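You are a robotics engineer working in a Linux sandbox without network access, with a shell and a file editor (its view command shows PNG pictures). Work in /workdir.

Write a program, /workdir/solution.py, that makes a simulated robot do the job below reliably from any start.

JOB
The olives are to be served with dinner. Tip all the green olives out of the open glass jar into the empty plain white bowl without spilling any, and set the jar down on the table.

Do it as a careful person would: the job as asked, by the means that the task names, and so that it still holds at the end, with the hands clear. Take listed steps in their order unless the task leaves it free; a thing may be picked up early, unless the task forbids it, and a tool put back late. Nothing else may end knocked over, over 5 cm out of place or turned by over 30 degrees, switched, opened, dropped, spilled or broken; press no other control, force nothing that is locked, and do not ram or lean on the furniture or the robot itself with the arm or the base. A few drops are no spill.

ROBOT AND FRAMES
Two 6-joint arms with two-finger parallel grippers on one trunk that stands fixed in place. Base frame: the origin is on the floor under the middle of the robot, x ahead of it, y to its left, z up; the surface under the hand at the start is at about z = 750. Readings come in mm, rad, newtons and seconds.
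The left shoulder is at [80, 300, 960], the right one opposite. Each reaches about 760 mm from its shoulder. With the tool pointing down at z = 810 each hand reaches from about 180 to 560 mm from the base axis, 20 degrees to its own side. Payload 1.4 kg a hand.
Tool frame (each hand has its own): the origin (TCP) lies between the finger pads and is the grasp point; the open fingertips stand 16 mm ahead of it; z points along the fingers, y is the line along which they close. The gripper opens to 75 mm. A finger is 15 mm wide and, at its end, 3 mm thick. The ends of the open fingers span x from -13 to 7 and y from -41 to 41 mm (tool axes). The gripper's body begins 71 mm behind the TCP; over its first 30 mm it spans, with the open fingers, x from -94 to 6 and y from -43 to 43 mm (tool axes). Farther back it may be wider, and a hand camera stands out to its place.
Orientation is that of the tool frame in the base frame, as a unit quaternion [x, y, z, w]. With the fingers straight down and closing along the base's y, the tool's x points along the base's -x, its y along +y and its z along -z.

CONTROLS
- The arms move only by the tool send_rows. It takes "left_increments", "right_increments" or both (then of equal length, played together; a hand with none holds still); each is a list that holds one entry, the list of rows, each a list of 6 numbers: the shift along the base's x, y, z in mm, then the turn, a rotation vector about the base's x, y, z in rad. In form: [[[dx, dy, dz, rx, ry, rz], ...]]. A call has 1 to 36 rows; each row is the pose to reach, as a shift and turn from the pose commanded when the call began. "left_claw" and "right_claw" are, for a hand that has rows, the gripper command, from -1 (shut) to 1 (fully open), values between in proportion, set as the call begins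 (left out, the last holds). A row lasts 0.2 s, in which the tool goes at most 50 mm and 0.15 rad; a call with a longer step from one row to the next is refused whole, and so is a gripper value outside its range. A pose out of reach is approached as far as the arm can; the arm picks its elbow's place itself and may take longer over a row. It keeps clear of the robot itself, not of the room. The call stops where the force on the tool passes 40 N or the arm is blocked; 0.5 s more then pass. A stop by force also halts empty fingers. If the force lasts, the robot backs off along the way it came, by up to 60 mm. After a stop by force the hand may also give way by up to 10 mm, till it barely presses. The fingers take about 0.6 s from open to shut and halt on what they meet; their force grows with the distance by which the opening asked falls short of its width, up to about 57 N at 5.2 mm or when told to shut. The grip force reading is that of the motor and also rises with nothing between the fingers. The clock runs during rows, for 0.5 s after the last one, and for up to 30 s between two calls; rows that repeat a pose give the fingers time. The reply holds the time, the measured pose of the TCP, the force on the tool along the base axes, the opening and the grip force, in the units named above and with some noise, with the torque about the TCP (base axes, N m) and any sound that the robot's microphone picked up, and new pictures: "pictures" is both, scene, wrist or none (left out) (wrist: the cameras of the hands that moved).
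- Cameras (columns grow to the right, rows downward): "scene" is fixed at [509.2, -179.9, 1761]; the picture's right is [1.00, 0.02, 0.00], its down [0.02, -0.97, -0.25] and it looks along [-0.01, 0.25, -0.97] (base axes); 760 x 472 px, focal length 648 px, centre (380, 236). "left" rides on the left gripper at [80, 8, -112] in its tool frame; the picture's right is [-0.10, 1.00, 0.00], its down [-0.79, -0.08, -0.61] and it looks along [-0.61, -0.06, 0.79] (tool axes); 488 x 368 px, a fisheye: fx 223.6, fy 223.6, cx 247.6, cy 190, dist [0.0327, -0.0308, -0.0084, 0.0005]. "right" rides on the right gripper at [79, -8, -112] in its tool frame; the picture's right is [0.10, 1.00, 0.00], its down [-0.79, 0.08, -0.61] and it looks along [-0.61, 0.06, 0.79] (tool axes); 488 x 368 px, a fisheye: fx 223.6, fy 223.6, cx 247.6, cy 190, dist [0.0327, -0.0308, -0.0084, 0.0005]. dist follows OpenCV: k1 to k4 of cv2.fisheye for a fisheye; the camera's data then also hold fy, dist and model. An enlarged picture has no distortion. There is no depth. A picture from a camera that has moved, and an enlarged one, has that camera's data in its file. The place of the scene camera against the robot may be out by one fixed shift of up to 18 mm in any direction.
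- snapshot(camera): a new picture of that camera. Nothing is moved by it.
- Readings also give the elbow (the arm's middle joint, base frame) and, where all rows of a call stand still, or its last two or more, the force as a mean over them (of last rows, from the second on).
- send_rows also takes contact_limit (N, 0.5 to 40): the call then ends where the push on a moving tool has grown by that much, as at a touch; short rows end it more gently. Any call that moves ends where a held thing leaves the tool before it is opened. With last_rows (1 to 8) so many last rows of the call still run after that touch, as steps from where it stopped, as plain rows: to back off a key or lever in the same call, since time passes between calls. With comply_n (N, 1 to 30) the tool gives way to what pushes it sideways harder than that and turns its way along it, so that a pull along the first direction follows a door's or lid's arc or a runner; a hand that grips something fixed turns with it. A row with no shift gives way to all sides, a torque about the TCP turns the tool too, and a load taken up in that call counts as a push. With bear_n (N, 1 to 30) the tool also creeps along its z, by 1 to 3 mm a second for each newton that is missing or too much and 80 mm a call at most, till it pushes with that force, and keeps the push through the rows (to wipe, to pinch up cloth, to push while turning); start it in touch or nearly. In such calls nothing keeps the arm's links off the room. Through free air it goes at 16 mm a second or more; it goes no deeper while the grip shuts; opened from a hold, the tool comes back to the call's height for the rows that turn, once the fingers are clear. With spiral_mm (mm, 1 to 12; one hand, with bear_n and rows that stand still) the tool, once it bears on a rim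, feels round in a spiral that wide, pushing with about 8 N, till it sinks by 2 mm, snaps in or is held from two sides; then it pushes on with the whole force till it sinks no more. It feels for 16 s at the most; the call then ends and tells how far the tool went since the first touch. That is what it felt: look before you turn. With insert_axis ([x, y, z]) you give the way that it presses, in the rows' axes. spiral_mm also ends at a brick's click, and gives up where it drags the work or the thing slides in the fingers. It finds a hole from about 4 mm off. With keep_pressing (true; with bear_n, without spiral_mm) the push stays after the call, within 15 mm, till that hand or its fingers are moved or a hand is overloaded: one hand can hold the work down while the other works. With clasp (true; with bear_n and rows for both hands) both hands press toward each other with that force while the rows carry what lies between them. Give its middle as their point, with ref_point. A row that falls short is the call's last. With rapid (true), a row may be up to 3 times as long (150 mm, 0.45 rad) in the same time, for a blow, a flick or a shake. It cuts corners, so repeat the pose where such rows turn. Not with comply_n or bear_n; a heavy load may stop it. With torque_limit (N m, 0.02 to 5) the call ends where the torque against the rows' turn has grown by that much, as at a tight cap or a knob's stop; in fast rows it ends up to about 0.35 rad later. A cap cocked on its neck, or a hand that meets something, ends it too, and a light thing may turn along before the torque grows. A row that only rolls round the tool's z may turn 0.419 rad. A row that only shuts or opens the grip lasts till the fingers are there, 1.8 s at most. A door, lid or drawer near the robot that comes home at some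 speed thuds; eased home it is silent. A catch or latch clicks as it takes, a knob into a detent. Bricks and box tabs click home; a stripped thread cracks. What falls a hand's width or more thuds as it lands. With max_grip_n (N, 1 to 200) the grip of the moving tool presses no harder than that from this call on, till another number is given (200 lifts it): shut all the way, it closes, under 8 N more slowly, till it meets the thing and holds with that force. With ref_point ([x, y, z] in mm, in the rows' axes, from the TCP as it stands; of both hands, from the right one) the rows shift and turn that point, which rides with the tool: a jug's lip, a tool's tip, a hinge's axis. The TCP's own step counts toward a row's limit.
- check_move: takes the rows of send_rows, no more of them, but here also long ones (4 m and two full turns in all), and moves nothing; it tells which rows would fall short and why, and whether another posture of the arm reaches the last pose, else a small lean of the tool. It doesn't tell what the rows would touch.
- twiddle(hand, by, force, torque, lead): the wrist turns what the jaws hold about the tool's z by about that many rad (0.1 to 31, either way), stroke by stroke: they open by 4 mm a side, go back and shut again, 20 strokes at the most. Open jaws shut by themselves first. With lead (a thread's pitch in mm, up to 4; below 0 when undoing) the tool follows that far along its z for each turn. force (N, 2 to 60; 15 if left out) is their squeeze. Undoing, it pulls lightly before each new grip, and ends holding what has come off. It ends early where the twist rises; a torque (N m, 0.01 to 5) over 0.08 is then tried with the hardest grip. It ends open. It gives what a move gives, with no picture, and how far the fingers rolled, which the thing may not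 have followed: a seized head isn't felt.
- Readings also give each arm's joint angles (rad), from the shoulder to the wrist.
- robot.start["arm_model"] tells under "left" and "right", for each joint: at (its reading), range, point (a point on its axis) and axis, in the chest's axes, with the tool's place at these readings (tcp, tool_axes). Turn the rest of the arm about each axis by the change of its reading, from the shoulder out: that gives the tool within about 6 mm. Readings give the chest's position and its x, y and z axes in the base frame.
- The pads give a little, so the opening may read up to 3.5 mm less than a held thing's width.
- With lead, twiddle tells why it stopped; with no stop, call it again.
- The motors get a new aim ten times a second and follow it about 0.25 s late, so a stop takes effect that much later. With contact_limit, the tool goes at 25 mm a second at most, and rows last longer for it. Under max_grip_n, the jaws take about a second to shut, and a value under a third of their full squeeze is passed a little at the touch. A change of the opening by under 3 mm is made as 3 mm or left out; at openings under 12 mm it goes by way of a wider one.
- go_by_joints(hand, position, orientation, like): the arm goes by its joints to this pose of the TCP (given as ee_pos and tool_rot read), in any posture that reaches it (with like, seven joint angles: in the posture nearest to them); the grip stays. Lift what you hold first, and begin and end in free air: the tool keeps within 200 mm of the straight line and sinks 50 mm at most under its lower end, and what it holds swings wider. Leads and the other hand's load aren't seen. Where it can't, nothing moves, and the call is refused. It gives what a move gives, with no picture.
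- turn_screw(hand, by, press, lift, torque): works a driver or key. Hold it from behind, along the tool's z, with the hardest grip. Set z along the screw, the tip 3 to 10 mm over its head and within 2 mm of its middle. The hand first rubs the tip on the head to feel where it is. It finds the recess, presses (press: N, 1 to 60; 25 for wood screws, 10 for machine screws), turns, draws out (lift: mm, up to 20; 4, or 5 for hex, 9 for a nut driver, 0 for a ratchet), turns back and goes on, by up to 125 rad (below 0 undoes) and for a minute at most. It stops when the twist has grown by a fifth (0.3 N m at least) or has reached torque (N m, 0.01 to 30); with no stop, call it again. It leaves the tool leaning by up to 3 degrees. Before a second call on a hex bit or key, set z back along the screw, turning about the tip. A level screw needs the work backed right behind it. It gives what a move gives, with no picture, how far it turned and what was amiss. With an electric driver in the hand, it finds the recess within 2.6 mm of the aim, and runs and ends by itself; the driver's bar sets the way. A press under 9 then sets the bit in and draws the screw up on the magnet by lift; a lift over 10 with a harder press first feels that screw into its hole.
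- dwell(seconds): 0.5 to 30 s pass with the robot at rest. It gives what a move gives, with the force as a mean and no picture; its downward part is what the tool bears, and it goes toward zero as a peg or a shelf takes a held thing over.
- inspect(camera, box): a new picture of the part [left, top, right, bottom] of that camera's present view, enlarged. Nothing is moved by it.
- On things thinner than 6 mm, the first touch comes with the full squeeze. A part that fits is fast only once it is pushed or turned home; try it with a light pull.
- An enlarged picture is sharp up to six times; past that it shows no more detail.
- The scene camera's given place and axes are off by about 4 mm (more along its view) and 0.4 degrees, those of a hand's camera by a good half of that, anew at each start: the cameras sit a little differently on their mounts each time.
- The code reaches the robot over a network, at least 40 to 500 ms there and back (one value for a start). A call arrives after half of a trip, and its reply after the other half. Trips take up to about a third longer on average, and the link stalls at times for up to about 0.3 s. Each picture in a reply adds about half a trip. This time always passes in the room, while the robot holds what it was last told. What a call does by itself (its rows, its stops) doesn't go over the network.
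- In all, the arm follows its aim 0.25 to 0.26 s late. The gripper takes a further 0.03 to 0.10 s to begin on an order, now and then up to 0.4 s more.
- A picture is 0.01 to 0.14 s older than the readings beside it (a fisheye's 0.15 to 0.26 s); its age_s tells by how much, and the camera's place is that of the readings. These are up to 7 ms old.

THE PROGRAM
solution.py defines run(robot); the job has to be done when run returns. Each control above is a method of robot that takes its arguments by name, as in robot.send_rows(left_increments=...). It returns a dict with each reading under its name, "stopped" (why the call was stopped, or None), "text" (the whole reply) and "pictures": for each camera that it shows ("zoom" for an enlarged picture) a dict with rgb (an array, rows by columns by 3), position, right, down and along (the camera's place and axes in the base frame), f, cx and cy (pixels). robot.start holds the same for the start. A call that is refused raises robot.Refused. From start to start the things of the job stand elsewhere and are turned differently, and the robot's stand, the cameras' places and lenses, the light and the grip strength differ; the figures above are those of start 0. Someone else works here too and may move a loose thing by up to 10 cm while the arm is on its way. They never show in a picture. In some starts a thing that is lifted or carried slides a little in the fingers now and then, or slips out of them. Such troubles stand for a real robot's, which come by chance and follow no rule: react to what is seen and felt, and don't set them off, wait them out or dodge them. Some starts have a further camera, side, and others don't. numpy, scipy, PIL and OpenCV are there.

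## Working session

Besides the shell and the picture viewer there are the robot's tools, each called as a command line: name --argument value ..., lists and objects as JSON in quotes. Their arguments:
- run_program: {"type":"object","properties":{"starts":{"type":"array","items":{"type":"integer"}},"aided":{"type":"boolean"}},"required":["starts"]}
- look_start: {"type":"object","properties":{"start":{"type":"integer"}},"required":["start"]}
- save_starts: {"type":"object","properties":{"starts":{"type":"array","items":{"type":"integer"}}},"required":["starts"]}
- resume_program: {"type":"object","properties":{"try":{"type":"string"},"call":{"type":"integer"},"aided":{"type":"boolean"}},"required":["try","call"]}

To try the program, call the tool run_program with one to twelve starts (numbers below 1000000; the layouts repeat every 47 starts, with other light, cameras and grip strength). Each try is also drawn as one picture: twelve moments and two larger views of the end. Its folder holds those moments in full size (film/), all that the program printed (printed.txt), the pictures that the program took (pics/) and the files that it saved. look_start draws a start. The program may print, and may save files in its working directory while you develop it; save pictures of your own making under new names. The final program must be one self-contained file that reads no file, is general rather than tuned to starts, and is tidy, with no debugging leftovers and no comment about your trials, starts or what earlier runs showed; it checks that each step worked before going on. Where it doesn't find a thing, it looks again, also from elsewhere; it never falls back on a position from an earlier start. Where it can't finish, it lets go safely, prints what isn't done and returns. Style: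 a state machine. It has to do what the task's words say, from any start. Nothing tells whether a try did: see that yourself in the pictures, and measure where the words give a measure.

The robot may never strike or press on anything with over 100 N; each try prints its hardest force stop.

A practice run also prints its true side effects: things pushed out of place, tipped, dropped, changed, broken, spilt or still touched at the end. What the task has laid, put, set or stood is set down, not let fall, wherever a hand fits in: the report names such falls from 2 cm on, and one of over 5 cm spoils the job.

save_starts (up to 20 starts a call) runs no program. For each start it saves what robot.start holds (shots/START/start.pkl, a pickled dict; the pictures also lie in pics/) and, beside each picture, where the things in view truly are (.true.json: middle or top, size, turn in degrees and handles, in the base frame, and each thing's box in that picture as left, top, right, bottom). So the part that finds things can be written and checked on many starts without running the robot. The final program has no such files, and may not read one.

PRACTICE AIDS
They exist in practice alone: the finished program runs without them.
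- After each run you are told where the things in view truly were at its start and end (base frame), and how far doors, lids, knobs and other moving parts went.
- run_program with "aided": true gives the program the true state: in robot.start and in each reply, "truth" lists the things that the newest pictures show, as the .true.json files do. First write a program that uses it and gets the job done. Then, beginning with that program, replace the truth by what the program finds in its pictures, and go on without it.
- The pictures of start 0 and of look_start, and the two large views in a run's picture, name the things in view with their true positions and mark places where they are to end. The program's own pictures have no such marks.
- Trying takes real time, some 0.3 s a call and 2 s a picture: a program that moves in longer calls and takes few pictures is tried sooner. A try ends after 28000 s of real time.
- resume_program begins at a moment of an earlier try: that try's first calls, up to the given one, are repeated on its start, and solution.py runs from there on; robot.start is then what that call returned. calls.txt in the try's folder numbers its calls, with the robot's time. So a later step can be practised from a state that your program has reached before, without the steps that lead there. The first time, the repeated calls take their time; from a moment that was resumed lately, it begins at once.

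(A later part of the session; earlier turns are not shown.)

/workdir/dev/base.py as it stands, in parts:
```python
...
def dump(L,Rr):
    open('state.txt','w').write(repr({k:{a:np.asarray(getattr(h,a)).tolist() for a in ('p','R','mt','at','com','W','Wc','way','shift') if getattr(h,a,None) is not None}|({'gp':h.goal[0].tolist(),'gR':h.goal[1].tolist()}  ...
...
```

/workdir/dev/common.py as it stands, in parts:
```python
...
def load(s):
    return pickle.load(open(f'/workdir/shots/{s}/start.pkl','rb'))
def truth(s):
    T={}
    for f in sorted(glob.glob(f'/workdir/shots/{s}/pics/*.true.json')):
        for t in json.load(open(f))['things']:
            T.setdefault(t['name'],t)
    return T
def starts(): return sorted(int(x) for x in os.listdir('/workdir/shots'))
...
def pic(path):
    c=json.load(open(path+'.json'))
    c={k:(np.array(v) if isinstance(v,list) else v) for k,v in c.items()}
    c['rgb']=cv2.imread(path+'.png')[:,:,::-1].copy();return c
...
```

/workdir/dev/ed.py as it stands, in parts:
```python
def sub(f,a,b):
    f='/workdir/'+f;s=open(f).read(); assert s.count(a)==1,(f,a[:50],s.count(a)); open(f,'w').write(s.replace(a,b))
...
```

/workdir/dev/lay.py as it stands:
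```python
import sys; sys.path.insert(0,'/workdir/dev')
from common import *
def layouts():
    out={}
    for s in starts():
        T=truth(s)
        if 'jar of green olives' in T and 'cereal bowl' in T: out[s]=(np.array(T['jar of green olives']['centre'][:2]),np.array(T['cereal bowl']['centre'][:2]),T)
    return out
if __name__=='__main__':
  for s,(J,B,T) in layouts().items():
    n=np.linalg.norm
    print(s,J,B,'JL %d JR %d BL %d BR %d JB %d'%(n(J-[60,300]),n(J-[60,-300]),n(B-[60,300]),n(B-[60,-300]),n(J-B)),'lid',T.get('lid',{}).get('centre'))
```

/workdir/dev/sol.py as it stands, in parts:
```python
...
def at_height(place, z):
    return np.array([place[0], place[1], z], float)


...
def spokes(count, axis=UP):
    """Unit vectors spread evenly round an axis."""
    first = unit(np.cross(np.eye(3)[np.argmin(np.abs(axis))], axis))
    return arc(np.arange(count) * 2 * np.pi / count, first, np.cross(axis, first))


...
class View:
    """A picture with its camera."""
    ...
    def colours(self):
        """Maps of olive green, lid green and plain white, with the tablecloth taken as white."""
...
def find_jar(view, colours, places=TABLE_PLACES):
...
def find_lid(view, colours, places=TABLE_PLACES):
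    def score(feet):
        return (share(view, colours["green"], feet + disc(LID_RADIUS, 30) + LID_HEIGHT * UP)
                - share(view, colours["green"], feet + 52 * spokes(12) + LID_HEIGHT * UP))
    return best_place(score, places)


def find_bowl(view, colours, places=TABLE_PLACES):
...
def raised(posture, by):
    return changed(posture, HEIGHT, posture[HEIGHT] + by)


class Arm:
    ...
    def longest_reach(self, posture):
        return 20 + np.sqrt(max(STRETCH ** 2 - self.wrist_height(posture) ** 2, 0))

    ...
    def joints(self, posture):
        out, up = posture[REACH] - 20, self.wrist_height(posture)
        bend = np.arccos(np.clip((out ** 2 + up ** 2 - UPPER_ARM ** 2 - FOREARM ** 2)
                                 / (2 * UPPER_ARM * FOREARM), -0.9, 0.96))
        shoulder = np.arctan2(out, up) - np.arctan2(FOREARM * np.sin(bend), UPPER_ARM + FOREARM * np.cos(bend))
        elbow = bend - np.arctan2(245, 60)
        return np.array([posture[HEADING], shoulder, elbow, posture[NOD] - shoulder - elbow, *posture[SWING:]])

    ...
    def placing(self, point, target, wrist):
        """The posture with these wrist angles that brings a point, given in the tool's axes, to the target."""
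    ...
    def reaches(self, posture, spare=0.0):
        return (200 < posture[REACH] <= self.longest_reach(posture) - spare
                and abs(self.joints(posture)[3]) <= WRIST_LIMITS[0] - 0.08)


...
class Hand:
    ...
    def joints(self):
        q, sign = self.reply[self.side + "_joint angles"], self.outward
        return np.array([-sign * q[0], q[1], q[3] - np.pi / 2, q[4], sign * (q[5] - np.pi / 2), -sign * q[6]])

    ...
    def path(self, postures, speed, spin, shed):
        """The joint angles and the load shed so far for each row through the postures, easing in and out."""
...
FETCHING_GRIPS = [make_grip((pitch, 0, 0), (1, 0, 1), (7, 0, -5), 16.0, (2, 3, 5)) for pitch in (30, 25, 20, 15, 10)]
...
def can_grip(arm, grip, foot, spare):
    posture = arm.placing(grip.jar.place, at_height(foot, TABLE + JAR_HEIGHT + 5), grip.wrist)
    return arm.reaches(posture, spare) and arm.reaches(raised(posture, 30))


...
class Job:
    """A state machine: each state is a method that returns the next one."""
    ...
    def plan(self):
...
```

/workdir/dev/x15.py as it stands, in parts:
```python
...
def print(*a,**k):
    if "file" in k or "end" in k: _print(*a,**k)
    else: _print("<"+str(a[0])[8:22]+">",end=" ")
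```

View /workdir/view/a.png

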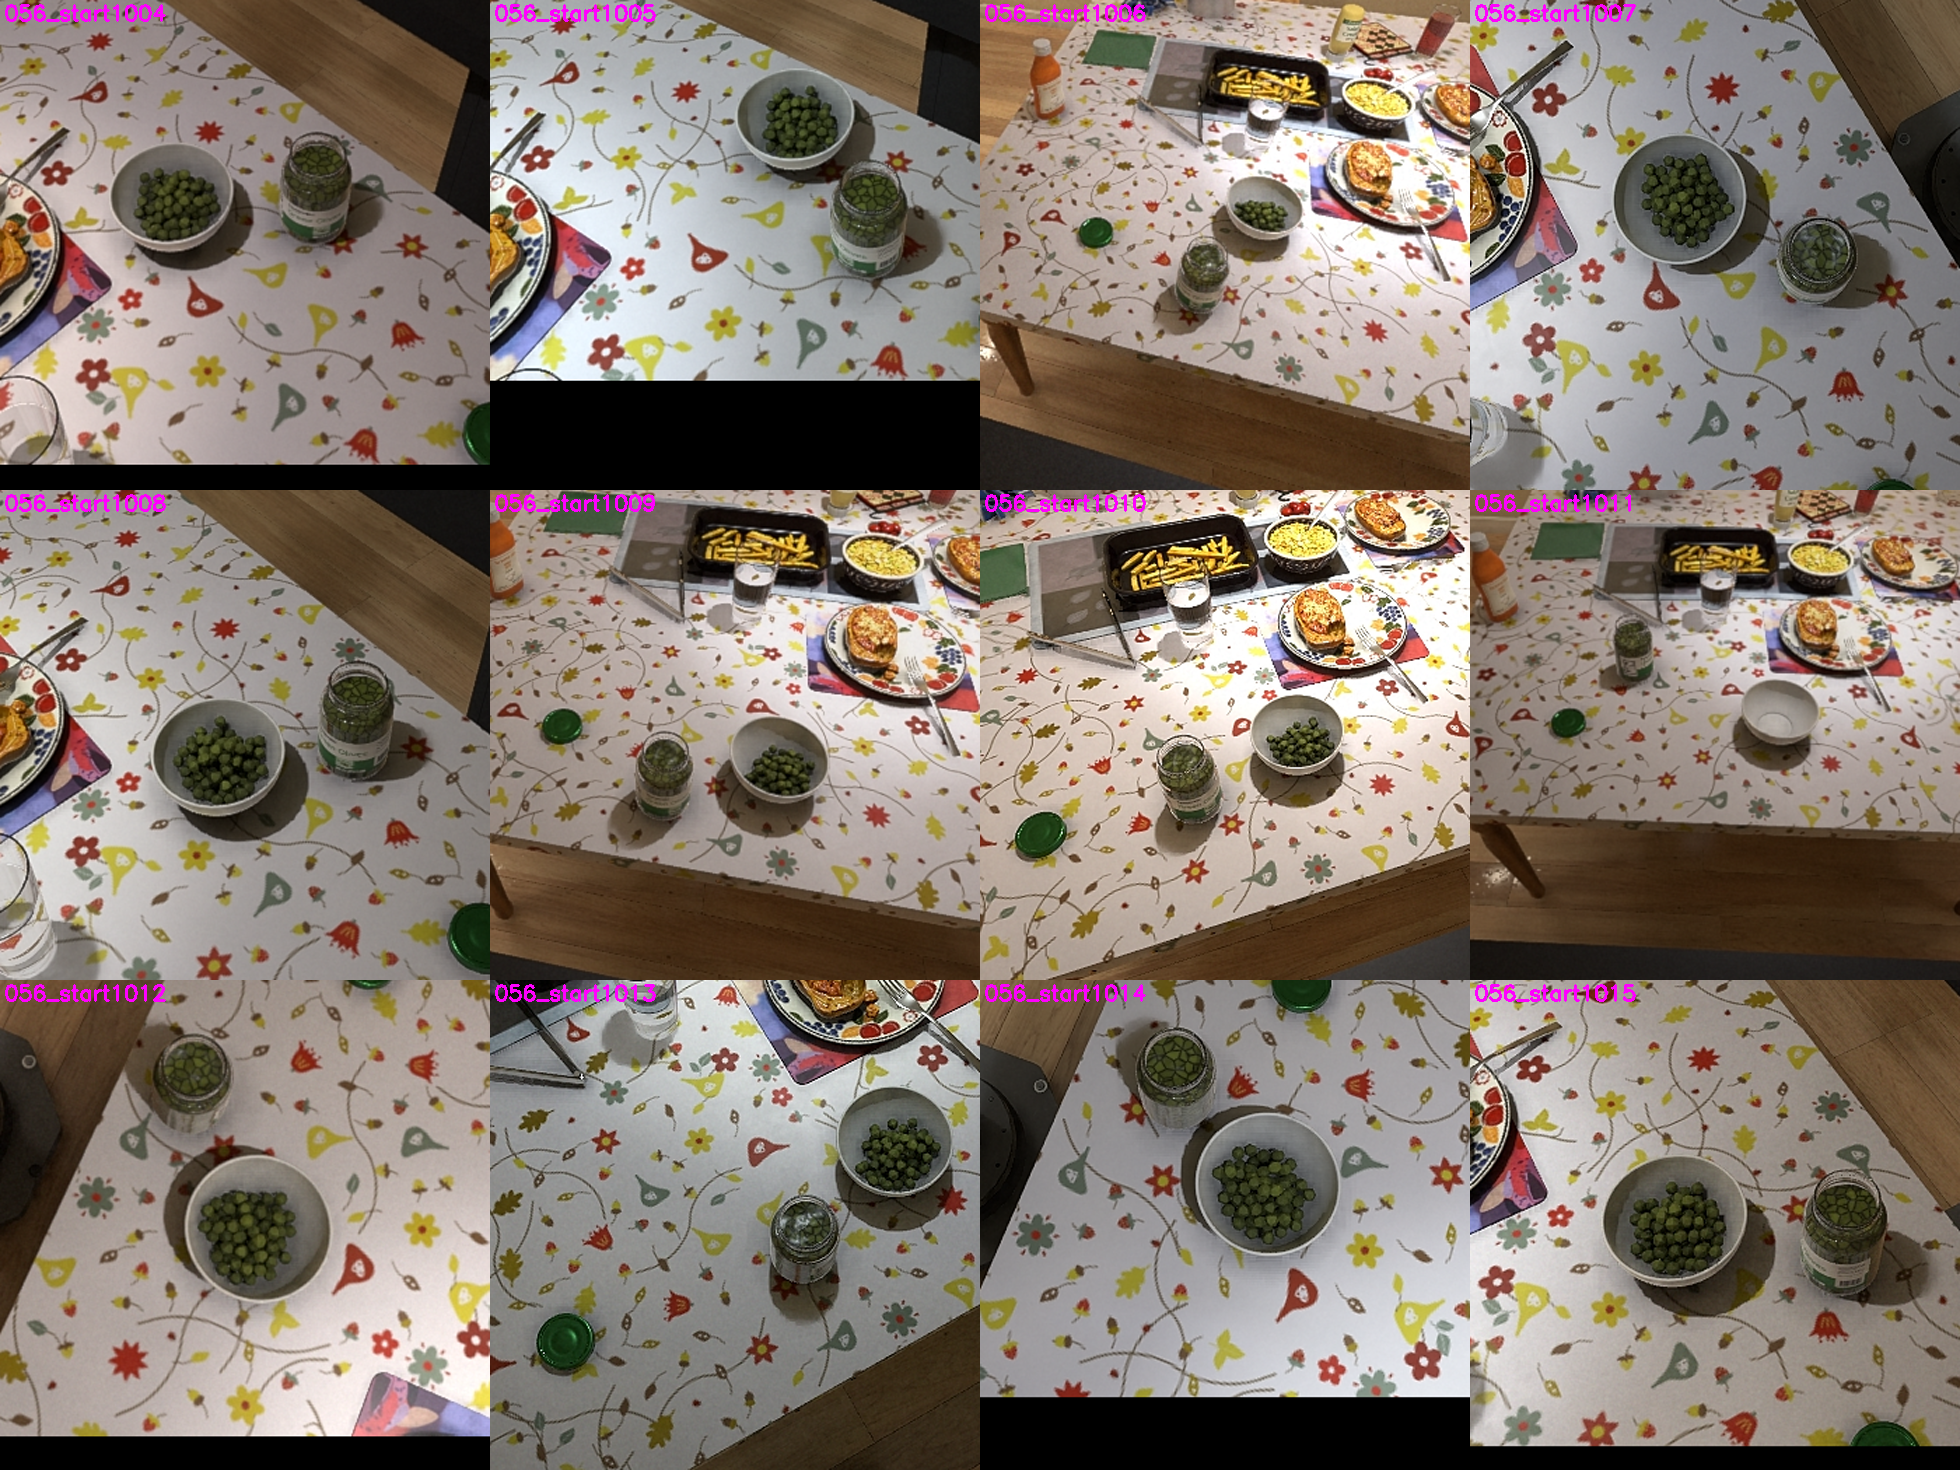

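save_starts --starts '[1011]'

```text
shots/1011: start.pkl, pics/000_scene.true.json, pics/000_right.true.json, pics/000_left.true.json, pics/000_side.true.json
```

```bash
cd /workdir && cat dev/common.py | head -60; cat > dev/r1.py <<'E'
import sys; sys.path.insert(0,'/workdir/dev')
from common import *
import sol as S, pickle
st=pickle.load(open('/workdir/shots/1011/start.pkl','rb'))
for n in ['008_scene','009_scene','010_side']:
    v=S.View(pic('/workdir/runs/056_start1011/pics/'+n)); c=v.colours()
    print(n,S.find_jar(v,c,S.TABLE_PLACES)[:2],S.find_bowl(v,c)[:2],S.find_lid(v,c)[:2], v.place)
for side in('left','right'):
    arm=S.Arm(st['chest position']+S.at_height(st['arm_model'][side]['point'][0],0)); print(side,arm.base)
    for g in S.FETCHING_GRIPS:
        p=arm.placing(g.jar.place,np.array([762,128,888.]),g.wrist)
        print(np.round(g.wrist[0]/S.DEGREE),p[1],arm.longest_reach(p),arm.joints(p).round(2))
E
python3 dev/r1.py; cat src/30_find.py
```

```text
import pickle,json,glob,os,numpy as np,cv2
def load(s):
    return pickle.load(open(f'/workdir/shots/{s}/start.pkl','rb'))
def truth(s):
    T={}
    for f in sorted(glob.glob(f'/workdir/shots/{s}/pics/*.true.json')):
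        for t in json.load(open(f))['things']:
            T.setdefault(t['name'],t)
    return T
def starts(): return sorted(int(x) for x in os.listdir('/workdir/shots'))
def sheet(ims,cols,path,w=None):
    if w: ims=[cv2.resize(i,(w,int(i.shape[0]*w/i.shape[1])),interpolation=cv2.INTER_AREA) for i in ims]
    H=max(i.shape[0] for i in ims);W=max(i.shape[1] for i in ims)
    rows=(len(ims)+cols-1)//cols
    S=np.zeros((rows*H,cols*W,3),np.uint8)
    for k,i in enumerate(ims):
        S[k//cols*H:k//cols*H+i.shape[0],k%cols*W:k%cols*W+i.shape[1]]=i
    cv2.imwrite(path,S[:,:,::-1])
def pic(path):
    c=json.load(open(path+'.json'))
    c={k:(np.array(v) if isinstance(v,list) else v) for k,v in c.items()}
    c['rgb']=cv2.imread(path+'.png')[:,:,::-1].copy();return c
def project(c,P):
    d=(np.asarray(P,float)-c['position'])@np.array([c['right'],c['down'],c['along']]).T
    x,y,z=d[...,0],d[...,1],d[...,2]
    if c.get('model')=='fisheye':
        r=np.hypot(x,y)+1e-9;t=np.arctan2(r,z);k=c['dist'];t2=np.minimum(t,1.35)**2
        s=t*(1+t2*(k[0]+t2*(k[1]+t2*(k[2]+t2*k[3]))))/r
    else:
        s=1/np.maximum(z,1e-3)
        if c.get('model')=='radial':
            k=c['dist'];r2=np.minimum((x*x+y*y)*s*s,1.5);s=s*(1+r2*(k[0]+r2*(k[1]+r2*k[4])))
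    return np.stack([c['cx']+c['f']*x*s,c['cy']+c.get('fy',c['f'])*y*s],-1)
def circle(c,r,z,n=72):
    a=np.linspace(0,2*np.pi,n,endpoint=False);return np.stack([c[0]+r*np.cos(a),c[1]+r*np.sin(a),np.full(n,z)],1)
def dots(im,uv,s=1,col=(255,0,255)):
    for u in np.reshape(uv,(-1,2)):
        if np.all(np.abs(u)<1e4): cv2.circle(im,(int(round(u[0]*s)),int(round(u[1]*s))),1,col,-1)
008_scene (np.float32(0.8971541), array([790., 128., 750.])) (np.float64(0.9206738700045113), array([ 628., -174.,  750.])) (np.float32(0.80112064), array([612., 248., 750.])) [  39.9    4.  1483.2]
009_scene (np.float32(0.93240243), array([790., 130., 750.])) (np.float64(0.9252723838928028), array([ 628., -174.,  750.])) (np.float32(0.80426246), array([612., 248., 750.])) [  39.9    4.  1483.2]
010_side (np.float32(0.8781813), array([772., 122., 750.])) (np.float64(0.9344149861232202), array([ 614., -176.,  750.])) (np.float32(0.82193977), array([606., 242., 750.])) [ 726.4 -199.6 1757.9]
left [ 60. 300. 960.]
30.0 544.488361057561 519.5758269485548 [-0.24  1.29 -1.05  0.28  0.    0.  ]
25.0 531.0634476270913 521.6970093128832 [-0.24  1.32 -1.05  0.16  0.    0.  ]
20.0 519.0974922067242 523.3812725914179 [-0.24  1.25 -0.84 -0.06  0.    0.  ]
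15.0 508.6815629424501 524.5134594381777 [-0.24  1.21 -0.68 -0.27  0.    0.  ]
10.0 499.89493134528027 524.9905792895781 [-0.24  1.2  -0.58 -0.45  0.    0.  ]
right [  60. -300.  960.]
30.0 643.9091165370832 519.5758269485548 [ 0.55  1.31 -1.05  0.26  0.    0.  ]
25.0 630.4842031066134 521.6970093128832 [ 0.55  1.34 -1.05  0.15  0.    0.  ]
20.0 618.5182476862464 523.3812725914179 [ 0.55  1.36 -1.05  0.03  0.    0.  ]
15.0 608.1023184219723 524.5134594381777 [ 0.55  1.39 -1.05 -0.09  0.    0.  ]
10.0 599.3156868248025 524.9905792895781 [ 0.55  1.43 -1.05 -0.21  0.    0.  ]
# ---------------------------------------------------------------- finding things on the table

TABLE_PLACES = lattice(np.arange(320, 900, 8), np.arange(-420, 421, 8), [TABLE])


def places_near(place, reach):
    return TABLE_PLACES[apart(TABLE_PLACES, place) < reach]


def better(*sightings):
    return max(sightings, key=lambda sighting: sighting.quality)


def confirmed(earlier, later):
    """The better sighting, but at the place of the earlier one, whose camera is more exact, if the two agree."""
    if earlier.quality > 0.27 and apart(earlier.place, later.place) < 90:
        later = later._replace(place=earlier.place)
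    return better(earlier, later)


def share(view, image, points):
    """Mean of a map over each set of points; those outside the picture count as a little."""
    pixels = view.project(points)
    return np.where(view.shows(pixels), sample(image, pixels), 0.25).mean(axis=-1)


def best_place(score, places):
    """Tries the places, then more finely round the best of them."""
    best = places[np.argsort(-score(places[:, None]))[:12]]
    places = (best[:, None] + lattice(np.arange(-6, 7, 2), np.arange(-6, 7, 2), [0])).reshape(-1, 3)
    values = score(places[:, None])
    return Sighting(values.max(), places[np.argmax(values)])


def find_jar(view, colours, places=TABLE_PLACES):
    angles = np.linspace(-1.7, 1.7, 15)[:, None]

    def score(feet):
        away = unit((feet - view.place) * [1, 1, 0])
        behind = np.cos(angles) * away + np.sin(angles) * np.cross(UP, away)
        return (share(view, colours["olive"], feet + disc(36, 40) + 98 * UP)
                - share(view, colours["olive"], feet + 48 * behind + 105 * UP))
    return best_place(score, places)


def find_heap(view, colours, places):
    return best_place(lambda feet: share(view, colours["olive"], feet + disc(35, 40) + 30 * UP), places)


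def find_lid(view, colours, places=TABLE_PLACES):
    def score(feet):
        return (share(view, colours["green"], feet + disc(LID_RADIUS, 30) + LID_HEIGHT * UP)
                - share(view, colours["green"], feet + 52 * spokes(12) + LID_HEIGHT * UP))
    return best_place(score, places)


def find_bowl(view, colours, places=TABLE_PLACES):
    plain = cv2.erode(colours["plain"], np.ones((5, 5)))
    outward = spokes(48)

    def plainness(feet):
        return share(view, plain, feet + disc(64, 60) + BOWL_HEIGHT * UP)

    def score(feet):
        rim = view.edges(feet + BOWL_RADIUS * outward + BOWL_HEIGHT * UP, np.cross(UP, outward), 1.5, knee=0.01)
        return plainness(feet) ** 2 * ramp(rim.mean(axis=-1), 0.0, 0.75)
    return best_place(score, places[np.argsort(-plainness(places[:, None]))[:800]])
```

```bash
cd /workdir && cp -r src dev/src_v6 && cat dev/p7.py; cat > dev/e1.py <<'E'
import sys; sys.path.insert(0,'/workdir/dev')
from common import *
import sol as S, re
# scene/side errors of all unaided + aided runs are not logged; use shots
rows=[]
for s in starts():
    T=truth(s); st=load(s)
    j=[t for n,t in T.items() if 'jar' in n]; b=[t for n,t in T.items() if n=='cereal bowl']; l=[t for n,t in T.items() if n=='lid']
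    if j and b and l and s<47: rows.append((s,j[0].get('middle'),b[0].get('middle'),l[0].get('middle')))
print(len(rows)); 
import pickle; pickle.dump(rows,open('/workdir/dev/lay.pkl','wb'))
E
python3 dev/e1.py
```

```text
import sys; sys.path.insert(0,'/workdir/dev')
from sol import *
from lay import layouts
from common import load
from collections import Counter
np.set_printoptions(suppress=True,precision=0,linewidth=200)
class Rb:
    start=load(0)
    class Refused(Exception): pass
rng=np.random.default_rng(0)
j=Job(Rb())
for s,(J,B,T) in layouts().items():
    if s>46: break
    res={}
    for k in range(6):
        e=np.r_[rng.uniform(-14,14,2),0]*(k>0)
        j.jar=at_height(J,750)+e+np.r_[rng.uniform(-5,5,2),0];j.bowl=at_height(B,750)+e;j.lid=at_height(T['lid']['centre'],750)+e
        st=j.plan();key=st.__name__[:4]+' '+j.pourer.side[0]+j.hand.side[0]
        pen=choose_style(j.pourer.arm,j.bowl).penalty
        if st.__name__=='approach':
            S,c=free_spot(j.pourer.arm,j.jar,j.bowl,j.lid)
            res.setdefault(key,[]).append((pen,apart(S,J),c,way_along_table(j.jar,S,j.bowl,j.lid)[1],room_for_hand(j.pourer.arm,POURING_GRIP,S,j.bowl)))
        else: res.setdefault(key,[]).append((pen,))
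    print(s,np.array(J)[:2],np.array(B)[:2],*[f'| {k} x{len(v)} {np.min(v,0)}..{np.max(v,0)}' for k,v in res.items()])
47
```

```bash
cd /workdir && python3 - <<'E'
import sys; sys.path.insert(0,'dev')
from ed import *
sub('src/60_plan.py',"arm.reaches(raised(posture, 30))","arm.reaches(raised(posture, 30), min(spare, 0))")
sub('src/70_job.py',"""                if can_grip(hand.arm, grip, self.jar, -20 if grip is FETCHING_GRIPS[-1] else 8) \\""","""                # The fixed cameras may misjudge the distance, so in doubt the hand goes and looks.
                if can_grip(hand.arm, grip, self.jar, -45 if grip is FETCHING_GRIPS[-1] else 8) \\""")
E
dev/build.sh; cat > dev/p8.py <<'E'
import sys; sys.path.insert(0,'/workdir/dev')
from sol import *
from lay import layouts
from common import load
from collections import Counter
import io,contextlib
class Rb:
    start=load(0)
    class Refused(Exception): pass
j=Job(Rb())
for s,(J,B,T) in layouts().items():
    if s>46: break
    res=Counter()
    for e in np.vstack([[0,0,0],32*spokes(8)]):
        j.jar=at_height(J,750)+e;j.bowl=at_height(B,750)+e;j.lid=at_height(T['lid']['centre'],750)+e
        o=io.StringIO()
        with contextlib.redirect_stdout(o): st=j.plan()
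        key=st.__name__[:4]+' '+j.pourer.side[0]+j.hand.side[0]+o.getvalue().strip()
        res[key]+=1
    if any('give' in k or ' l' in k for k in res): print(s,J[:2],B[:2],dict(res))
E
time python3 dev/p8.py
```

```text
1229 solution.py
2 [485.  98.] [448. -74.] {'sigh ll': 9}
3 [534. 143.] [ 499. -116.] {'appr rl': 6, 'sigh ll': 3}
8 [592. 191.] [517. -49.] {'sigh ll': 7, 'appr rl': 2}
9 [636. 129.] [ 519. -104.] {'appr rl': 6, 'appr ll': 3}
10 [702. 164.] [507. -67.] {'appr ll': 6, 'appr rl': 3}
11 [428. 185.] [529. -78.] {'appr rl': 5, 'sigh ll': 4}
12 [682. 105.] [538. -99.] {'appr rl': 8, 'appr ll': 1}
13 [583.  87.] [ 495. -140.] {'appr rl': 6, 'sigh ll': 3}
18 [596. 125.] [419. -86.] {'appr ll': 5, 'sigh ll': 4}
21 [701. 189.] [634. -25.] {'appr rl': 5, 'appr ll': 4}
22 [715. 105.] [ 514. -111.] {'appr rl': 6, 'appr ll': 3}
25 [556. 157.] [595. -48.] {'appr rl': 7, 'sigh ll': 2}
27 [685. 198.] [591.   0.] {'appr ll': 5, 'appr rl': 4}
28 [615. 122.] [617. -50.] {'appr rl': 8, 'sigh ll': 1}
29 [613. 119.] [508. -95.] {'appr ll': 3, 'appr rl': 4, 'sigh ll': 2}
31 [717. 176.] [535. -16.] {'appr ll': 8, 'appr rl': 1}
33 [669. 153.] [452. -10.] {'appr ll': 9}
36 [422. 146.] [406. -77.] {'sigh ll': 9}
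38 [744.  75.] [487. -99.] {'appr ll': 6, 'appr rl': 3}
42 [740.  84.] [ 491. -132.] {'appr rl': 6, 'appr ll': 3}
45 [564. 126.] [769. -18.] {'appr rl': 6, 'sigh ll': 3}
real	0m43.674s
user	0m42.781s
sys	0m0.067s
```

run_program --starts '[1011,1016,1017,1018,1019,1020,1021,1022,1023,1024,1025,1026]'

```text
start 1011: the program ran to its end; ended at 153 s after 77 calls; force stops 0; side effects: none; picture: runs/058_start1011/film.png
truly, at the start (base frame, mm): jar of green olives middle [762.0, 128.0, 816.0], turned -15.0 degrees; cereal bowl middle [607.0, -170.0, 784.0], turned 63.0 degrees; lid middle [600.0, 250.0, 757.0], turned -90.0 degrees; dinner fork middle [755.0, -383.0, 772.0], turned 19.0 degrees; piece of stuffing middle [813.0, -320.0, 769.0], turned -51.0 degrees
truly, at the end (base frame, mm): jar of green olives middle [466.0, -45.0, 816.0], turned -49.0 degrees; cereal bowl middle [607.0, -170.0, 784.0], turned 62.0 degrees; lid middle [600.0, 250.0, 757.0], turned -90.0 degrees
truly, parts that move: tongs arm turns from 0 (shut) to 44 (open) degrees: -0 at the start, -0 to -0 on the way, -0 at the end; burger sauce bottle flip lid turns from 0 (shut) to 150 (open) degrees: -0 at the start, -0 to -0 on the way, -0 at the end
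Done: the olives are in the bowl and the jar stands on the table.

start 1016: the program ran to its end; ended at 187 s after 85 calls; force stops 0; side effects: none; picture: runs/058_start1016/film.png
truly, at the start (base frame, mm): jar of green olives middle [613.0, 119.0, 816.0], turned -123.0 degrees; cereal bowl middle [508.0, -95.0, 784.0], turned 145.0 degrees; lid middle [550.0, 250.0, 757.0], turned -90.0 degrees; dinner fork middle [705.0, -383.0, 772.0], turned 19.0 degrees; piece of stuffing middle [763.0, -320.0, 769.0], turned -51.0 degrees; piece of stuffing middle [784.0, -327.0, 768.0], turned -90.0 degrees
truly, at the end (base frame, mm): jar of green olives middle [449.0, 70.0, 816.0], turned -129.0 degrees; cereal bowl middle [508.0, -95.0, 784.0], turned 145.0 degrees; lid middle [550.0, 250.0, 757.0], turned -90.0 degrees
truly, parts that move: tongs arm turns from 0 (shut) to 44 (open) degrees: -0 at the start, -0 to -0 on the way, -0 at the end
Done: the olives are in the bowl and the jar stands on the table.

start 1017: the program ran to its end; ended at 107 s after 47 calls; force stops 0; side effects: none; picture: runs/058_start1017/film.png
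truly, at the start (base frame, mm): jar of green olives middle [477.0, 59.0, 816.0], turned -42.0 degrees; cereal bowl middle [601.0, -188.0, 784.0], turned 17.0 degrees; lid middle [550.0, 250.0, 757.0], turned -90.0 degrees; dinner fork middle [705.0, -383.0, 772.0], turned 19.0 degrees; piece of stuffing middle [763.0, -320.0, 769.0], turned -51.0 degrees; piece of stuffing middle [784.0, -327.0, 768.0], turned -90.0 degrees
truly, at the end (base frame, mm): jar of green olives middle [480.0, -52.0, 816.0], turned -49.0 degrees; cereal bowl middle [601.0, -188.0, 784.0], turned 17.0 degrees; lid middle [550.0, 250.0, 757.0], turned -90.0 degrees
Done: the olives are in the bowl and the jar stands on the table.

start 1018: the program ran to its end; ended at 182 s after 84 calls; force stops 0; side effects: none; picture: runs/058_start1018/film.png
truly, at the start (base frame, mm): jar of green olives middle [717.0, 176.0, 816.0], turned -167.0 degrees; cereal bowl middle [535.0, -16.0, 784.0], turned -105.0 degrees; lid middle [550.0, 300.0, 757.0], turned -90.0 degrees; dinner fork middle [705.0, -333.0, 772.0], turned 19.0 degrees; piece of stuffing middle [763.0, -270.0, 769.0], turned -51.0 degrees; piece of stuffing middle [784.0, -277.0, 768.0], turned -90.0 degrees
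truly, at the end (base frame, mm): jar of green olives middle [569.0, 164.0, 816.0], turned -158.0 degrees; cereal bowl middle [535.0, -16.0, 784.0], turned -105.0 degrees; lid middle [550.0, 300.0, 757.0], turned -90.0 degrees
truly, parts that move: tongs arm turns from 0 (shut) to 44 (open) degrees: -0 at the start, -0 to -0 on the way, -0 at the end; burger sauce bottle flip lid turns from 0 (shut) to 150 (open) degrees: -0 at the start, -0 to -0 on the way, -0 at the end
Done: the olives are in the bowl and the jar stands on the table.

start 1019: the program ran to its end; ended at 183 s after 88 calls; force stops 0; side effects: none; picture: runs/058_start1019/film.png
truly, at the start (base frame, mm): jar of green olives middle [688.0, 0.0, 816.0], turned 104.0 degrees; cereal bowl middle [539.0, -152.0, 784.0], turned 98.0 degrees; lid middle [550.0, 200.0, 757.0], turned -90.0 degrees; dinner fork middle [705.0, -433.0, 772.0], turned 19.0 degrees; piece of stuffing middle [763.0, -370.0, 769.0], turned -51.0 degrees; piece of stuffing middle [784.0, -377.0, 768.0], turned -90.0 degrees
truly, at the end (base frame, mm): jar of green olives middle [495.0, 6.0, 816.0], turned 96.0 degrees; cereal bowl middle [539.0, -152.0, 784.0], turned 98.0 degrees; lid middle [550.0, 200.0, 757.0], turned -90.0 degrees; dinner fork middle [705.0, -433.0, 772.0], turned 19.0 degrees
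truly, parts that move: tongs arm turns from 0 (shut) to 44 (open) degrees: -0 at the start, -0 to -0 on the way, -0 at the end
Trouble in 'bring_back': stopped in row 11 (right hand): the held thing left the tool; the commanded pose is now the measured one
Done: the olives are in the bowl and the jar stands on the table.

start 1020: the program ran to its end; ended at 154 s after 73 calls; force stops 0; side effects: none; picture: runs/058_start1020/film.png
truly, at the start (base frame, mm): jar of green olives middle [669.0, 153.0, 816.0], turned -41.0 degrees; cereal bowl middle [452.0, -10.0, 784.0], turned 89.0 degrees; lid middle [500.0, 250.0, 757.0], turned -90.0 degrees; dinner fork middle [655.0, -383.0, 772.0], turned 19.0 degrees; piece of stuffing middle [713.0, -320.0, 769.0], turned -51.0 degrees; piece of stuffing middle [734.0, -327.0, 768.0], turned -90.0 degrees; place mat middle [781.0, -326.0, 752.0], turned -90.0 degrees; dinner plate middle [790.0, -334.0, 765.0], turned -90.0 degrees; stuffed squash middle [803.0, -289.0, 783.0]
truly, at the end (base frame, mm): jar of green olives middle [557.0, 125.0, 816.0], turned -45.0 degrees; cereal bowl middle [452.0, -10.0, 784.0], turned 89.0 degrees; lid middle [500.0, 250.0, 757.0], turned -90.0 degrees; dinner fork middle [655.0, -383.0, 772.0], turned 19.0 degrees
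truly, parts that move: tongs arm turns from 0 (shut) to 44 (open) degrees: -0 at the start, -0 to -0 on the way, -0 at the end; burger sauce bottle flip lid turns from 0 (shut) to 150 (open) degrees: -0 at the start, -0 to -0 on the way, -0 at the end
Done: the olives are in the bowl and the jar stands on the table.

start 1021: the program ran to its end; ended at 168 s after 83 calls; force stops 0; side effects: none; picture: runs/058_start1021/film.png
truly, at the start (base frame, mm): jar of green olives middle [742.0, 97.0, 816.0], turned -124.0 degrees; cereal bowl middle [486.0, -181.0, 784.0], turned -84.0 degrees; lid middle [550.0, 250.0, 757.0], turned -90.0 degrees; dinner fork middle [705.0, -383.0, 772.0], turned 19.0 degrees; piece of stuffing middle [763.0, -320.0, 769.0], turned -51.0 degrees; piece of stuffing middle [784.0, -327.0, 768.0], turned -90.0 degrees
truly, at the end (base frame, mm): jar of green olives middle [512.0, 3.0, 816.0], turned -137.0 degrees; cereal bowl middle [486.0, -181.0, 784.0], turned -84.0 degrees; lid middle [550.0, 250.0, 757.0], turned -90.0 degrees
truly, parts that move: tongs arm turns from 0 (shut) to 44 (open) degrees: -0 at the start, -0 to -0 on the way, -0 at the end; burger sauce bottle flip lid turns from 0 (shut) to 150 (open) degrees: -0 at the start, -0 to -0 on the way, -0 at the end
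Trouble in 'fetch': stopped in row 26 (left hand): the arm was blocked; the commanded pose is now the measured one
Done: the olives are in the bowl and the jar stands on the table.

start 1022: the program ran to its end; ended at 165 s after 78 calls; force stops 0; side effects: none; picture: runs/058_start1022/film.png
truly, at the start (base frame, mm): jar of green olives middle [599.0, 56.0, 816.0], turned -39.0 degrees; cereal bowl middle [550.0, -203.0, 784.0], turned -17.0 degrees; lid middle [600.0, 250.0, 757.0], turned -90.0 degrees; dinner fork middle [755.0, -383.0, 772.0], turned 19.0 degrees; piece of stuffing middle [813.0, -320.0, 769.0], turned -51.0 degrees
truly, at the end (base frame, mm): jar of green olives middle [489.0, -16.0, 816.0], turned -50.0 degrees; cereal bowl middle [550.0, -203.0, 784.0], turned -17.0 degrees; lid middle [600.0, 250.0, 757.0], turned -90.0 degrees
truly, parts that move: tongs arm turns from 0 (shut) to 44 (open) degrees: -0 at the start, -0 to -0 on the way, -0 at the end
Done: the olives are in the bowl and the jar stands on the table.

start 1023: the program ran to its end; ended at 202 s after 81 calls; force stops 0; side effects: none; picture: runs/058_start1023/film.png
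truly, at the start (base frame, mm): jar of green olives middle [422.0, 146.0, 816.0], turned 167.0 degrees; cereal bowl middle [406.0, -77.0, 784.0], turned -107.0 degrees; lid middle [500.0, 250.0, 757.0], turned -90.0 degrees; dinner fork middle [655.0, -383.0, 772.0], turned 19.0 degrees; piece of stuffing middle [713.0, -320.0, 769.0], turned -51.0 degrees; piece of stuffing middle [734.0, -327.0, 768.0], turned -90.0 degrees; place mat middle [781.0, -326.0, 752.0], turned -90.0 degrees; dinner plate middle [790.0, -334.0, 765.0], turned -90.0 degrees; stuffed squash middle [803.0, -289.0, 783.0]
truly, at the end (base frame, mm): jar of green olives middle [495.0, 73.0, 816.0], turned 159.0 degrees; cereal bowl middle [406.0, -77.0, 784.0], turned -107.0 degrees; lid middle [500.0, 250.0, 757.0], turned -90.0 degrees; dinner fork middle [655.0, -383.0, 772.0], turned 19.0 degrees
The jar has slid in the fingers; taking it anew.
Done: the olives are in the bowl and the jar stands on the table.

start 1024: the program ran to its end; ended at 149 s after 69 calls; force stops 0; side effects: none; picture: runs/058_start1024/film.png
truly, at the start (base frame, mm): jar of green olives middle [591.0, 96.0, 816.0], turned 91.0 degrees; cereal bowl middle [529.0, -229.0, 784.0], turned -154.0 degrees; lid middle [550.0, 200.0, 757.0], turned -90.0 degrees; dinner fork middle [705.0, -433.0, 772.0], turned 19.0 degrees; piece of stuffing middle [763.0, -370.0, 769.0], turned -51.0 degrees; piece of stuffing middle [784.0, -377.0, 768.0], turned -90.0 degrees
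truly, at the end (base frame, mm): jar of green olives middle [496.0, -45.0, 816.0], turned 69.0 degrees; cereal bowl middle [529.0, -229.0, 784.0], turned -154.0 degrees; lid middle [550.0, 200.0, 757.0], turned -90.0 degrees; dinner fork middle [705.0, -433.0, 772.0], turned 19.0 degrees
truly, parts that move: tongs arm turns from 0 (shut) to 44 (open) degrees: -0 at the start, -0 to -0 on the way, -0 at the end; burger sauce bottle flip lid turns from 0 (shut) to 150 (open) degrees: -0 at the start, -0 to -0 on the way, -0 at the end
Done: the olives are in the bowl and the jar stands on the table.

start 1025: the program ran to its end; ended at 871 s after 389 calls; force stops 0; side effects: none; picture: runs/058_start1025/film.png
truly, at the start (base frame, mm): jar of green olives middle [744.0, 75.0, 816.0], turned -61.0 degrees; cereal bowl middle [487.0, -99.0, 784.0], turned -3.0 degrees; lid middle [550.0, 250.0, 757.0], turned -90.0 degrees; dinner fork middle [705.0, -383.0, 772.0], turned 19.0 degrees; piece of stuffing middle [763.0, -320.0, 769.0], turned -51.0 degrees; piece of stuffing middle [784.0, -327.0, 768.0], turned -90.0 degrees
truly, at the end (base frame, mm): jar of green olives middle [474.0, 69.0, 816.0], turned -68.0 degrees; cereal bowl middle [487.0, -99.0, 784.0], turned -3.0 degrees; lid middle [550.0, 250.0, 757.0], turned -90.0 degrees; dinner fork middle [705.0, -383.0, 772.0], turned 19.0 degrees
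truly, parts that move: tongs arm turns from 0 (shut) to 44 (open) degrees: -0 at the start, -0 to -0 on the way, -0 at the end
Trouble in 'pour': stopped in row 5 (right hand): the held thing left the tool; the commanded pose is now the measured one
Trouble in 'pour': stopped in row 5 (right hand): the held thing left the tool; the commanded pose is now the measured one
Trouble in 'fetch': stopped in row 12 (left hand): the held thing left the tool; the commanded pose is now the measured one
Trouble in 'grasp': the fingers do not get round the neck
Trouble in 'grasp': the fingers do not get round the neck
Trouble in 'grasp': the fingers do not get round the neck
Giving up: too many attempts to grasp.
Not done: the olives are not all known to be in the bowl.

start 1026: the program ran to its end; ended at 137 s after 61 calls; force stops 0; side effects: none; picture: runs/058_start1026/film.png
truly, at the start (base frame, mm): jar of green olives middle [665.0, 37.0, 816.0], turned -164.0 degrees; cereal bowl middle [519.0, -197.0, 784.0], turned -91.0 degrees; lid middle [600.0, 200.0, 757.0], turned -90.0 degrees; dinner fork middle [755.0, -433.0, 772.0], turned 19.0 degrees; piece of stuffing middle [813.0, -370.0, 769.0], turned -51.0 degrees
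truly, at the end (base frame, mm): jar of green olives middle [521.0, -16.0, 816.0], turned -172.0 degrees; cereal bowl middle [519.0, -197.0, 784.0], turned -91.0 degrees
truly, parts that move: tongs arm turns from 0 (shut) to 44 (open) degrees: -0 at the start, -0 to -0 on the way, -0 at the end
Done: the olives are in the bowl and the jar stands on the table.
```

```bash
cd /workdir && cat dev/build.sh dev/lg.sh; cat dev/x11.py 2>/dev/null || ls dev src; dev/build.sh x11
```

```text
#!/bin/bash
# build.sh [dev]  -> solution.py
cd /workdir
cat src/[1-9]*.py > solution.py
cp solution.py dev/sol.py
if [ -n "$1" ]; then cat dev/$1.py >> solution.py; fi
python3 -m py_compile solution.py && wc -l solution.py
#!/bin/bash
# lg.sh RUN [from-pattern] : compact log
cut -c1-250 /workdir/runs/$1/log.txt | sed 's/\.0,/,/g; s/\.0\]/]/g; s/  */ /g; s/\[ /[/g; s/ \]/]/g; s/ from guess \[[^]]*\]//; s/ \[0\. 0\.\]//; s/ [0-9.]*s J/ J/; s/ low [0-9.]*//; s/ 750\.\]/]/g' | if [ -z "$B" ]; then sed 's/ B\[.*//'; else cat; fi | sed -n "/${2:-.}/,\$p"


# ======== development logging
import time as _time, pickle as _pickle
np.set_printoptions(suppress=True, precision=1, linewidth=200)
_LOG = open("log.txt", "w")
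_T = {}
_FITS = []
def _log(*a): print(*a, file=_LOG, flush=True)
def _truth():
    j, b = _T.get("jar of green olives"), _T.get("cereal bowl")
    return (f"J{j['centre']} tilt {j['tilt']} low {j['foot_top_z'][0]}" if j else "") + (f" B{b['centre']}" if b else "")
class _Spy:
    def __init__(s, r): s.r = r; s.n = 0
    def __getattr__(s, name):
        f = getattr(s.r, name)
        if name not in ("send_rows", "snapshot", "inspect", "go_by_joints", "dwell"): return f
        def g(**k):
            r = f(**k); s.n += 1
            for t in r.get("truth") or []:
                o = _T.get(t["name"])
                if o and t["name"] in ("cereal bowl", "lid", "jar of green olives") and apart(o["centre"], t["centre"]) > 12 and not (t["name"][0] == "j" and any(h.gap() < 70 for h in _JOB.hands)):
                    _log("   MOVED", t["name"], o["centre"], t["centre"], "in", name, s.n, r.get("clock"))
                _T[t["name"]] = t
            if name == "send_rows": _T["rows"] = max(len(v[0]) for a, v in k.items() if a.endswith("increments"))
            if name == "send_rows" and ("thud" in r["text"] or "sound" in r["text"].lower()): _log("   TEXT", [l for l in r["text"].splitlines() if "thud" in l or "sound" in l.lower()])
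            if r.get("sound"): _log("   SOUND", r["sound"])
            return r
        return g
def _wrap_state(name):
    f = getattr(Job, name)
    def g(self):
        _log(f"== {name} #{self.robot.n} {self.hand.side}", "jar", self.jar, "bowl", self.bowl, "lid", self.lid, self.style if name == "pour" else "", self.grip.wrist / DEGREE if name == "approach" else "")
        return f(self)
    g.__name__ = name
    setattr(Job, name, g)
for _n in "prepare survey plan approach descend grasp seat fetch lift grip_higher pour shake_out bring_back set_down sight_bowl let_go withdraw verify recover give_up finish".split():
    if hasattr(Job, _n): _wrap_state(_n)
def _wrap_fit(name):
    f = globals()[name]
    def g(view, *a, **k):
        t = _time.process_time(); r = f(view, *a, **k)
        extra = ""
        if name in ("fit_mouth", "fit_jar"):
            h = _JOB.hand.in_tool(r)
            extra = f"off {h.place - _JOB.grip.jar.place} lean {np.cross(_JOB.grip.jar.axis, h.axis) / DEGREE} from guess {r.place - a[0]}"
        if name == "fit_slide":
            extra = f"SLIDE {(a[0].place - r.place) @ r.axis:.1f}"
        elif name.startswith("fit_"):
            _FITS.append((name, _JOB.robot.n, view.place.tolist(), [np.asarray(x).tolist() for x in a], float(r.quality), r.place.tolist(), r.axis.tolist(), [x.tolist() for x in _JOB.hand.pose()]))
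            open("fits.txt", "w").write(repr(_FITS))
        _log(f"   #{_JOB.robot.n} {name} q {r.quality:.2f}", r.place, r.axis[:2] / DEGREE, extra, f"{_time.process_time() - t:.1f}s", _truth())
        return r
    globals()[name] = g
for _n in "fit_slide fit_mouth fit_jar fit_bowl fit_fingers find_jar find_bowl find_lid find_heap".split(): _wrap_fit(_n)
_move = Hand.move
def _m(self, *postures, **k):
    try: _move(self, *postures, **k)
    finally:
        p, R = self.pose()
        if _JOB.aloft and _T.get("cereal bowl") and _JOB.rim:
            up = turn_about(2, self.posture()[0]) @ _JOB.rim.axis; Q = turn_between(up, UP) @ R
            mine = p + Q @ (_JOB.held.place - 67 * _JOB.held.axis) - (_JOB.rim.place - 34 * UP)
            true = np.array(_T["jar of green olives"]["centre"]) - _T["cereal bowl"]["centre"]
            _log("   AIM true-mine (out, left, up)", (true - mine) @ turn_about(2, self.posture()[0]), "tilt mine %.0f true %.0f" % (angle_between(Q @ _JOB.held.axis, UP) / DEGREE, _T["jar of green olives"]["tilt"]),
                 "rim-true", (_JOB.rim.place - 34 * UP - _T["cereal bowl"]["centre"]) @ turn_about(2, self.posture()[0]))
        _log(f"   #{self.robot.n} move t {self.reply['clock']} n {_T.get('rows')}", p, "err", p - self.arm.pose(postures[-1])[0], "wr", self.posture()[3:] / DEGREE,
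             f"sag {Rotation.from_matrix(R @ self.arm.frames(self.aim)[1].T).magnitude():.3f} W {self.load:.1f} gap {self.gap()}", _truth())
Hand.move = _m
_fingers = Hand.fingers
def _f(self, claw):
    _fingers(self, claw); _log(f"   #{self.robot.n} fingers", claw, self.gap(), self.reply[self.side + "_gripper_force"], self.pose()[0], _truth())
Hand.fingers = _f
def run(robot):
    global _JOB
    for t in robot.start.get("truth") or []: _T[t["name"]] = t
    _JOB = Job(_Spy(robot)); _JOB.run()
    for n in ("jar of green olives", "cereal bowl"): _log(_T.get(n))
    _log(list(_T))

_rec = Job.recover
def recover(self):
    if _T and _T.get("jar of green olives", {}).get("tilt", 0) > 25 and not self.hand.load: return None
    return _rec(self)
Job.recover = recover
1314 solution.py
```

run_program --starts '[1025,1021,1019]' --aided true

```text
start 1025: the program ran to its end; ended at 396 s after 177 calls; force stops 0; side effects: none; picture: runs/059_start1025/film.png
truly, at the start (base frame, mm): jar of green olives middle [744.0, 75.0, 816.0], turned -61.0 degrees; cereal bowl middle [487.0, -99.0, 784.0], turned -3.0 degrees; lid middle [550.0, 250.0, 757.0], turned -90.0 degrees; dinner fork middle [705.0, -383.0, 772.0], turned 19.0 degrees; piece of stuffing middle [763.0, -320.0, 769.0], turned -51.0 degrees; piece of stuffing middle [784.0, -327.0, 768.0], turned -90.0 degrees
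truly, at the end (base frame, mm): jar of green olives middle [432.0, 81.0, 816.0], turned -67.0 degrees; cereal bowl middle [487.0, -99.0, 784.0], turned -3.0 degrees; lid middle [550.0, 250.0, 757.0], turned -90.0 degrees; dinner fork middle [705.0, -383.0, 772.0], turned 19.0 degrees
truly, parts that move: tongs arm turns from 0 (shut) to 44 (open) degrees: -0 at the start, -0 to -0 on the way, -0 at the end
Trouble in 'pour': stopped in row 5 (right hand): the held thing left the tool; the commanded pose is now the measured one
Trouble in 'lift': stopped in row 12 (right hand): the held thing left the tool; the commanded pose is now the measured one
Done: the olives are in the bowl and the jar stands on the table.

start 1021: the program ran to its end; ended at 202 s after 100 calls; force stops 0; side effects: none; picture: runs/059_start1021/film.png
truly, at the start (base frame, mm): jar of green olives middle [742.0, 97.0, 816.0], turned -124.0 degrees; cereal bowl middle [486.0, -181.0, 784.0], turned -84.0 degrees; lid middle [550.0, 250.0, 757.0], turned -90.0 degrees; dinner fork middle [705.0, -383.0, 772.0], turned 19.0 degrees; piece of stuffing middle [763.0, -320.0, 769.0], turned -51.0 degrees; piece of stuffing middle [784.0, -327.0, 768.0], turned -90.0 degrees
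truly, at the end (base frame, mm): jar of green olives middle [491.0, 8.0, 816.0], turned -136.0 degrees; cereal bowl middle [486.0, -181.0, 784.0], turned -85.0 degrees; lid middle [550.0, 250.0, 757.0], turned -90.0 degrees
truly, parts that move: tongs arm turns from 0 (shut) to 44 (open) degrees: -0 at the start, -0 to -0 on the way, -0 at the end; burger sauce bottle flip lid turns from 0 (shut) to 150 (open) degrees: -0 at the start, -0 to -0 on the way, -0 at the end
Trouble in 'fetch': stopped in row 26 (left hand): the arm was blocked; the commanded pose is now the measured one
Done: the olives are in the bowl and the jar stands on the table.

start 1019: the program ran to its end; ended at 187 s after 93 calls; force stops 0; side effects: none; picture: runs/059_start1019/film.png
truly, at the start (base frame, mm): jar of green olives middle [688.0, 0.0, 816.0], turned 104.0 degrees; cereal bowl middle [539.0, -152.0, 784.0], turned 98.0 degrees; lid middle [550.0, 200.0, 757.0], turned -90.0 degrees; dinner fork middle [705.0, -433.0, 772.0], turned 19.0 degrees; piece of stuffing middle [763.0, -370.0, 769.0], turned -51.0 degrees; piece of stuffing middle [784.0, -377.0, 768.0], turned -90.0 degrees
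truly, at the end (base frame, mm): jar of green olives middle [487.0, 22.0, 816.0], turned 103.0 degrees; cereal bowl middle [539.0, -152.0, 784.0], turned 98.0 degrees; lid middle [550.0, 200.0, 757.0], turned -90.0 degrees; dinner fork middle [705.0, -433.0, 772.0], turned 19.0 degrees
truly, parts that move: tongs arm turns from 0 (shut) to 44 (open) degrees: -0 at the start, -0 to -0 on the way, -0 at the end
Done: the olives are in the bowl and the jar stands on the table.
```

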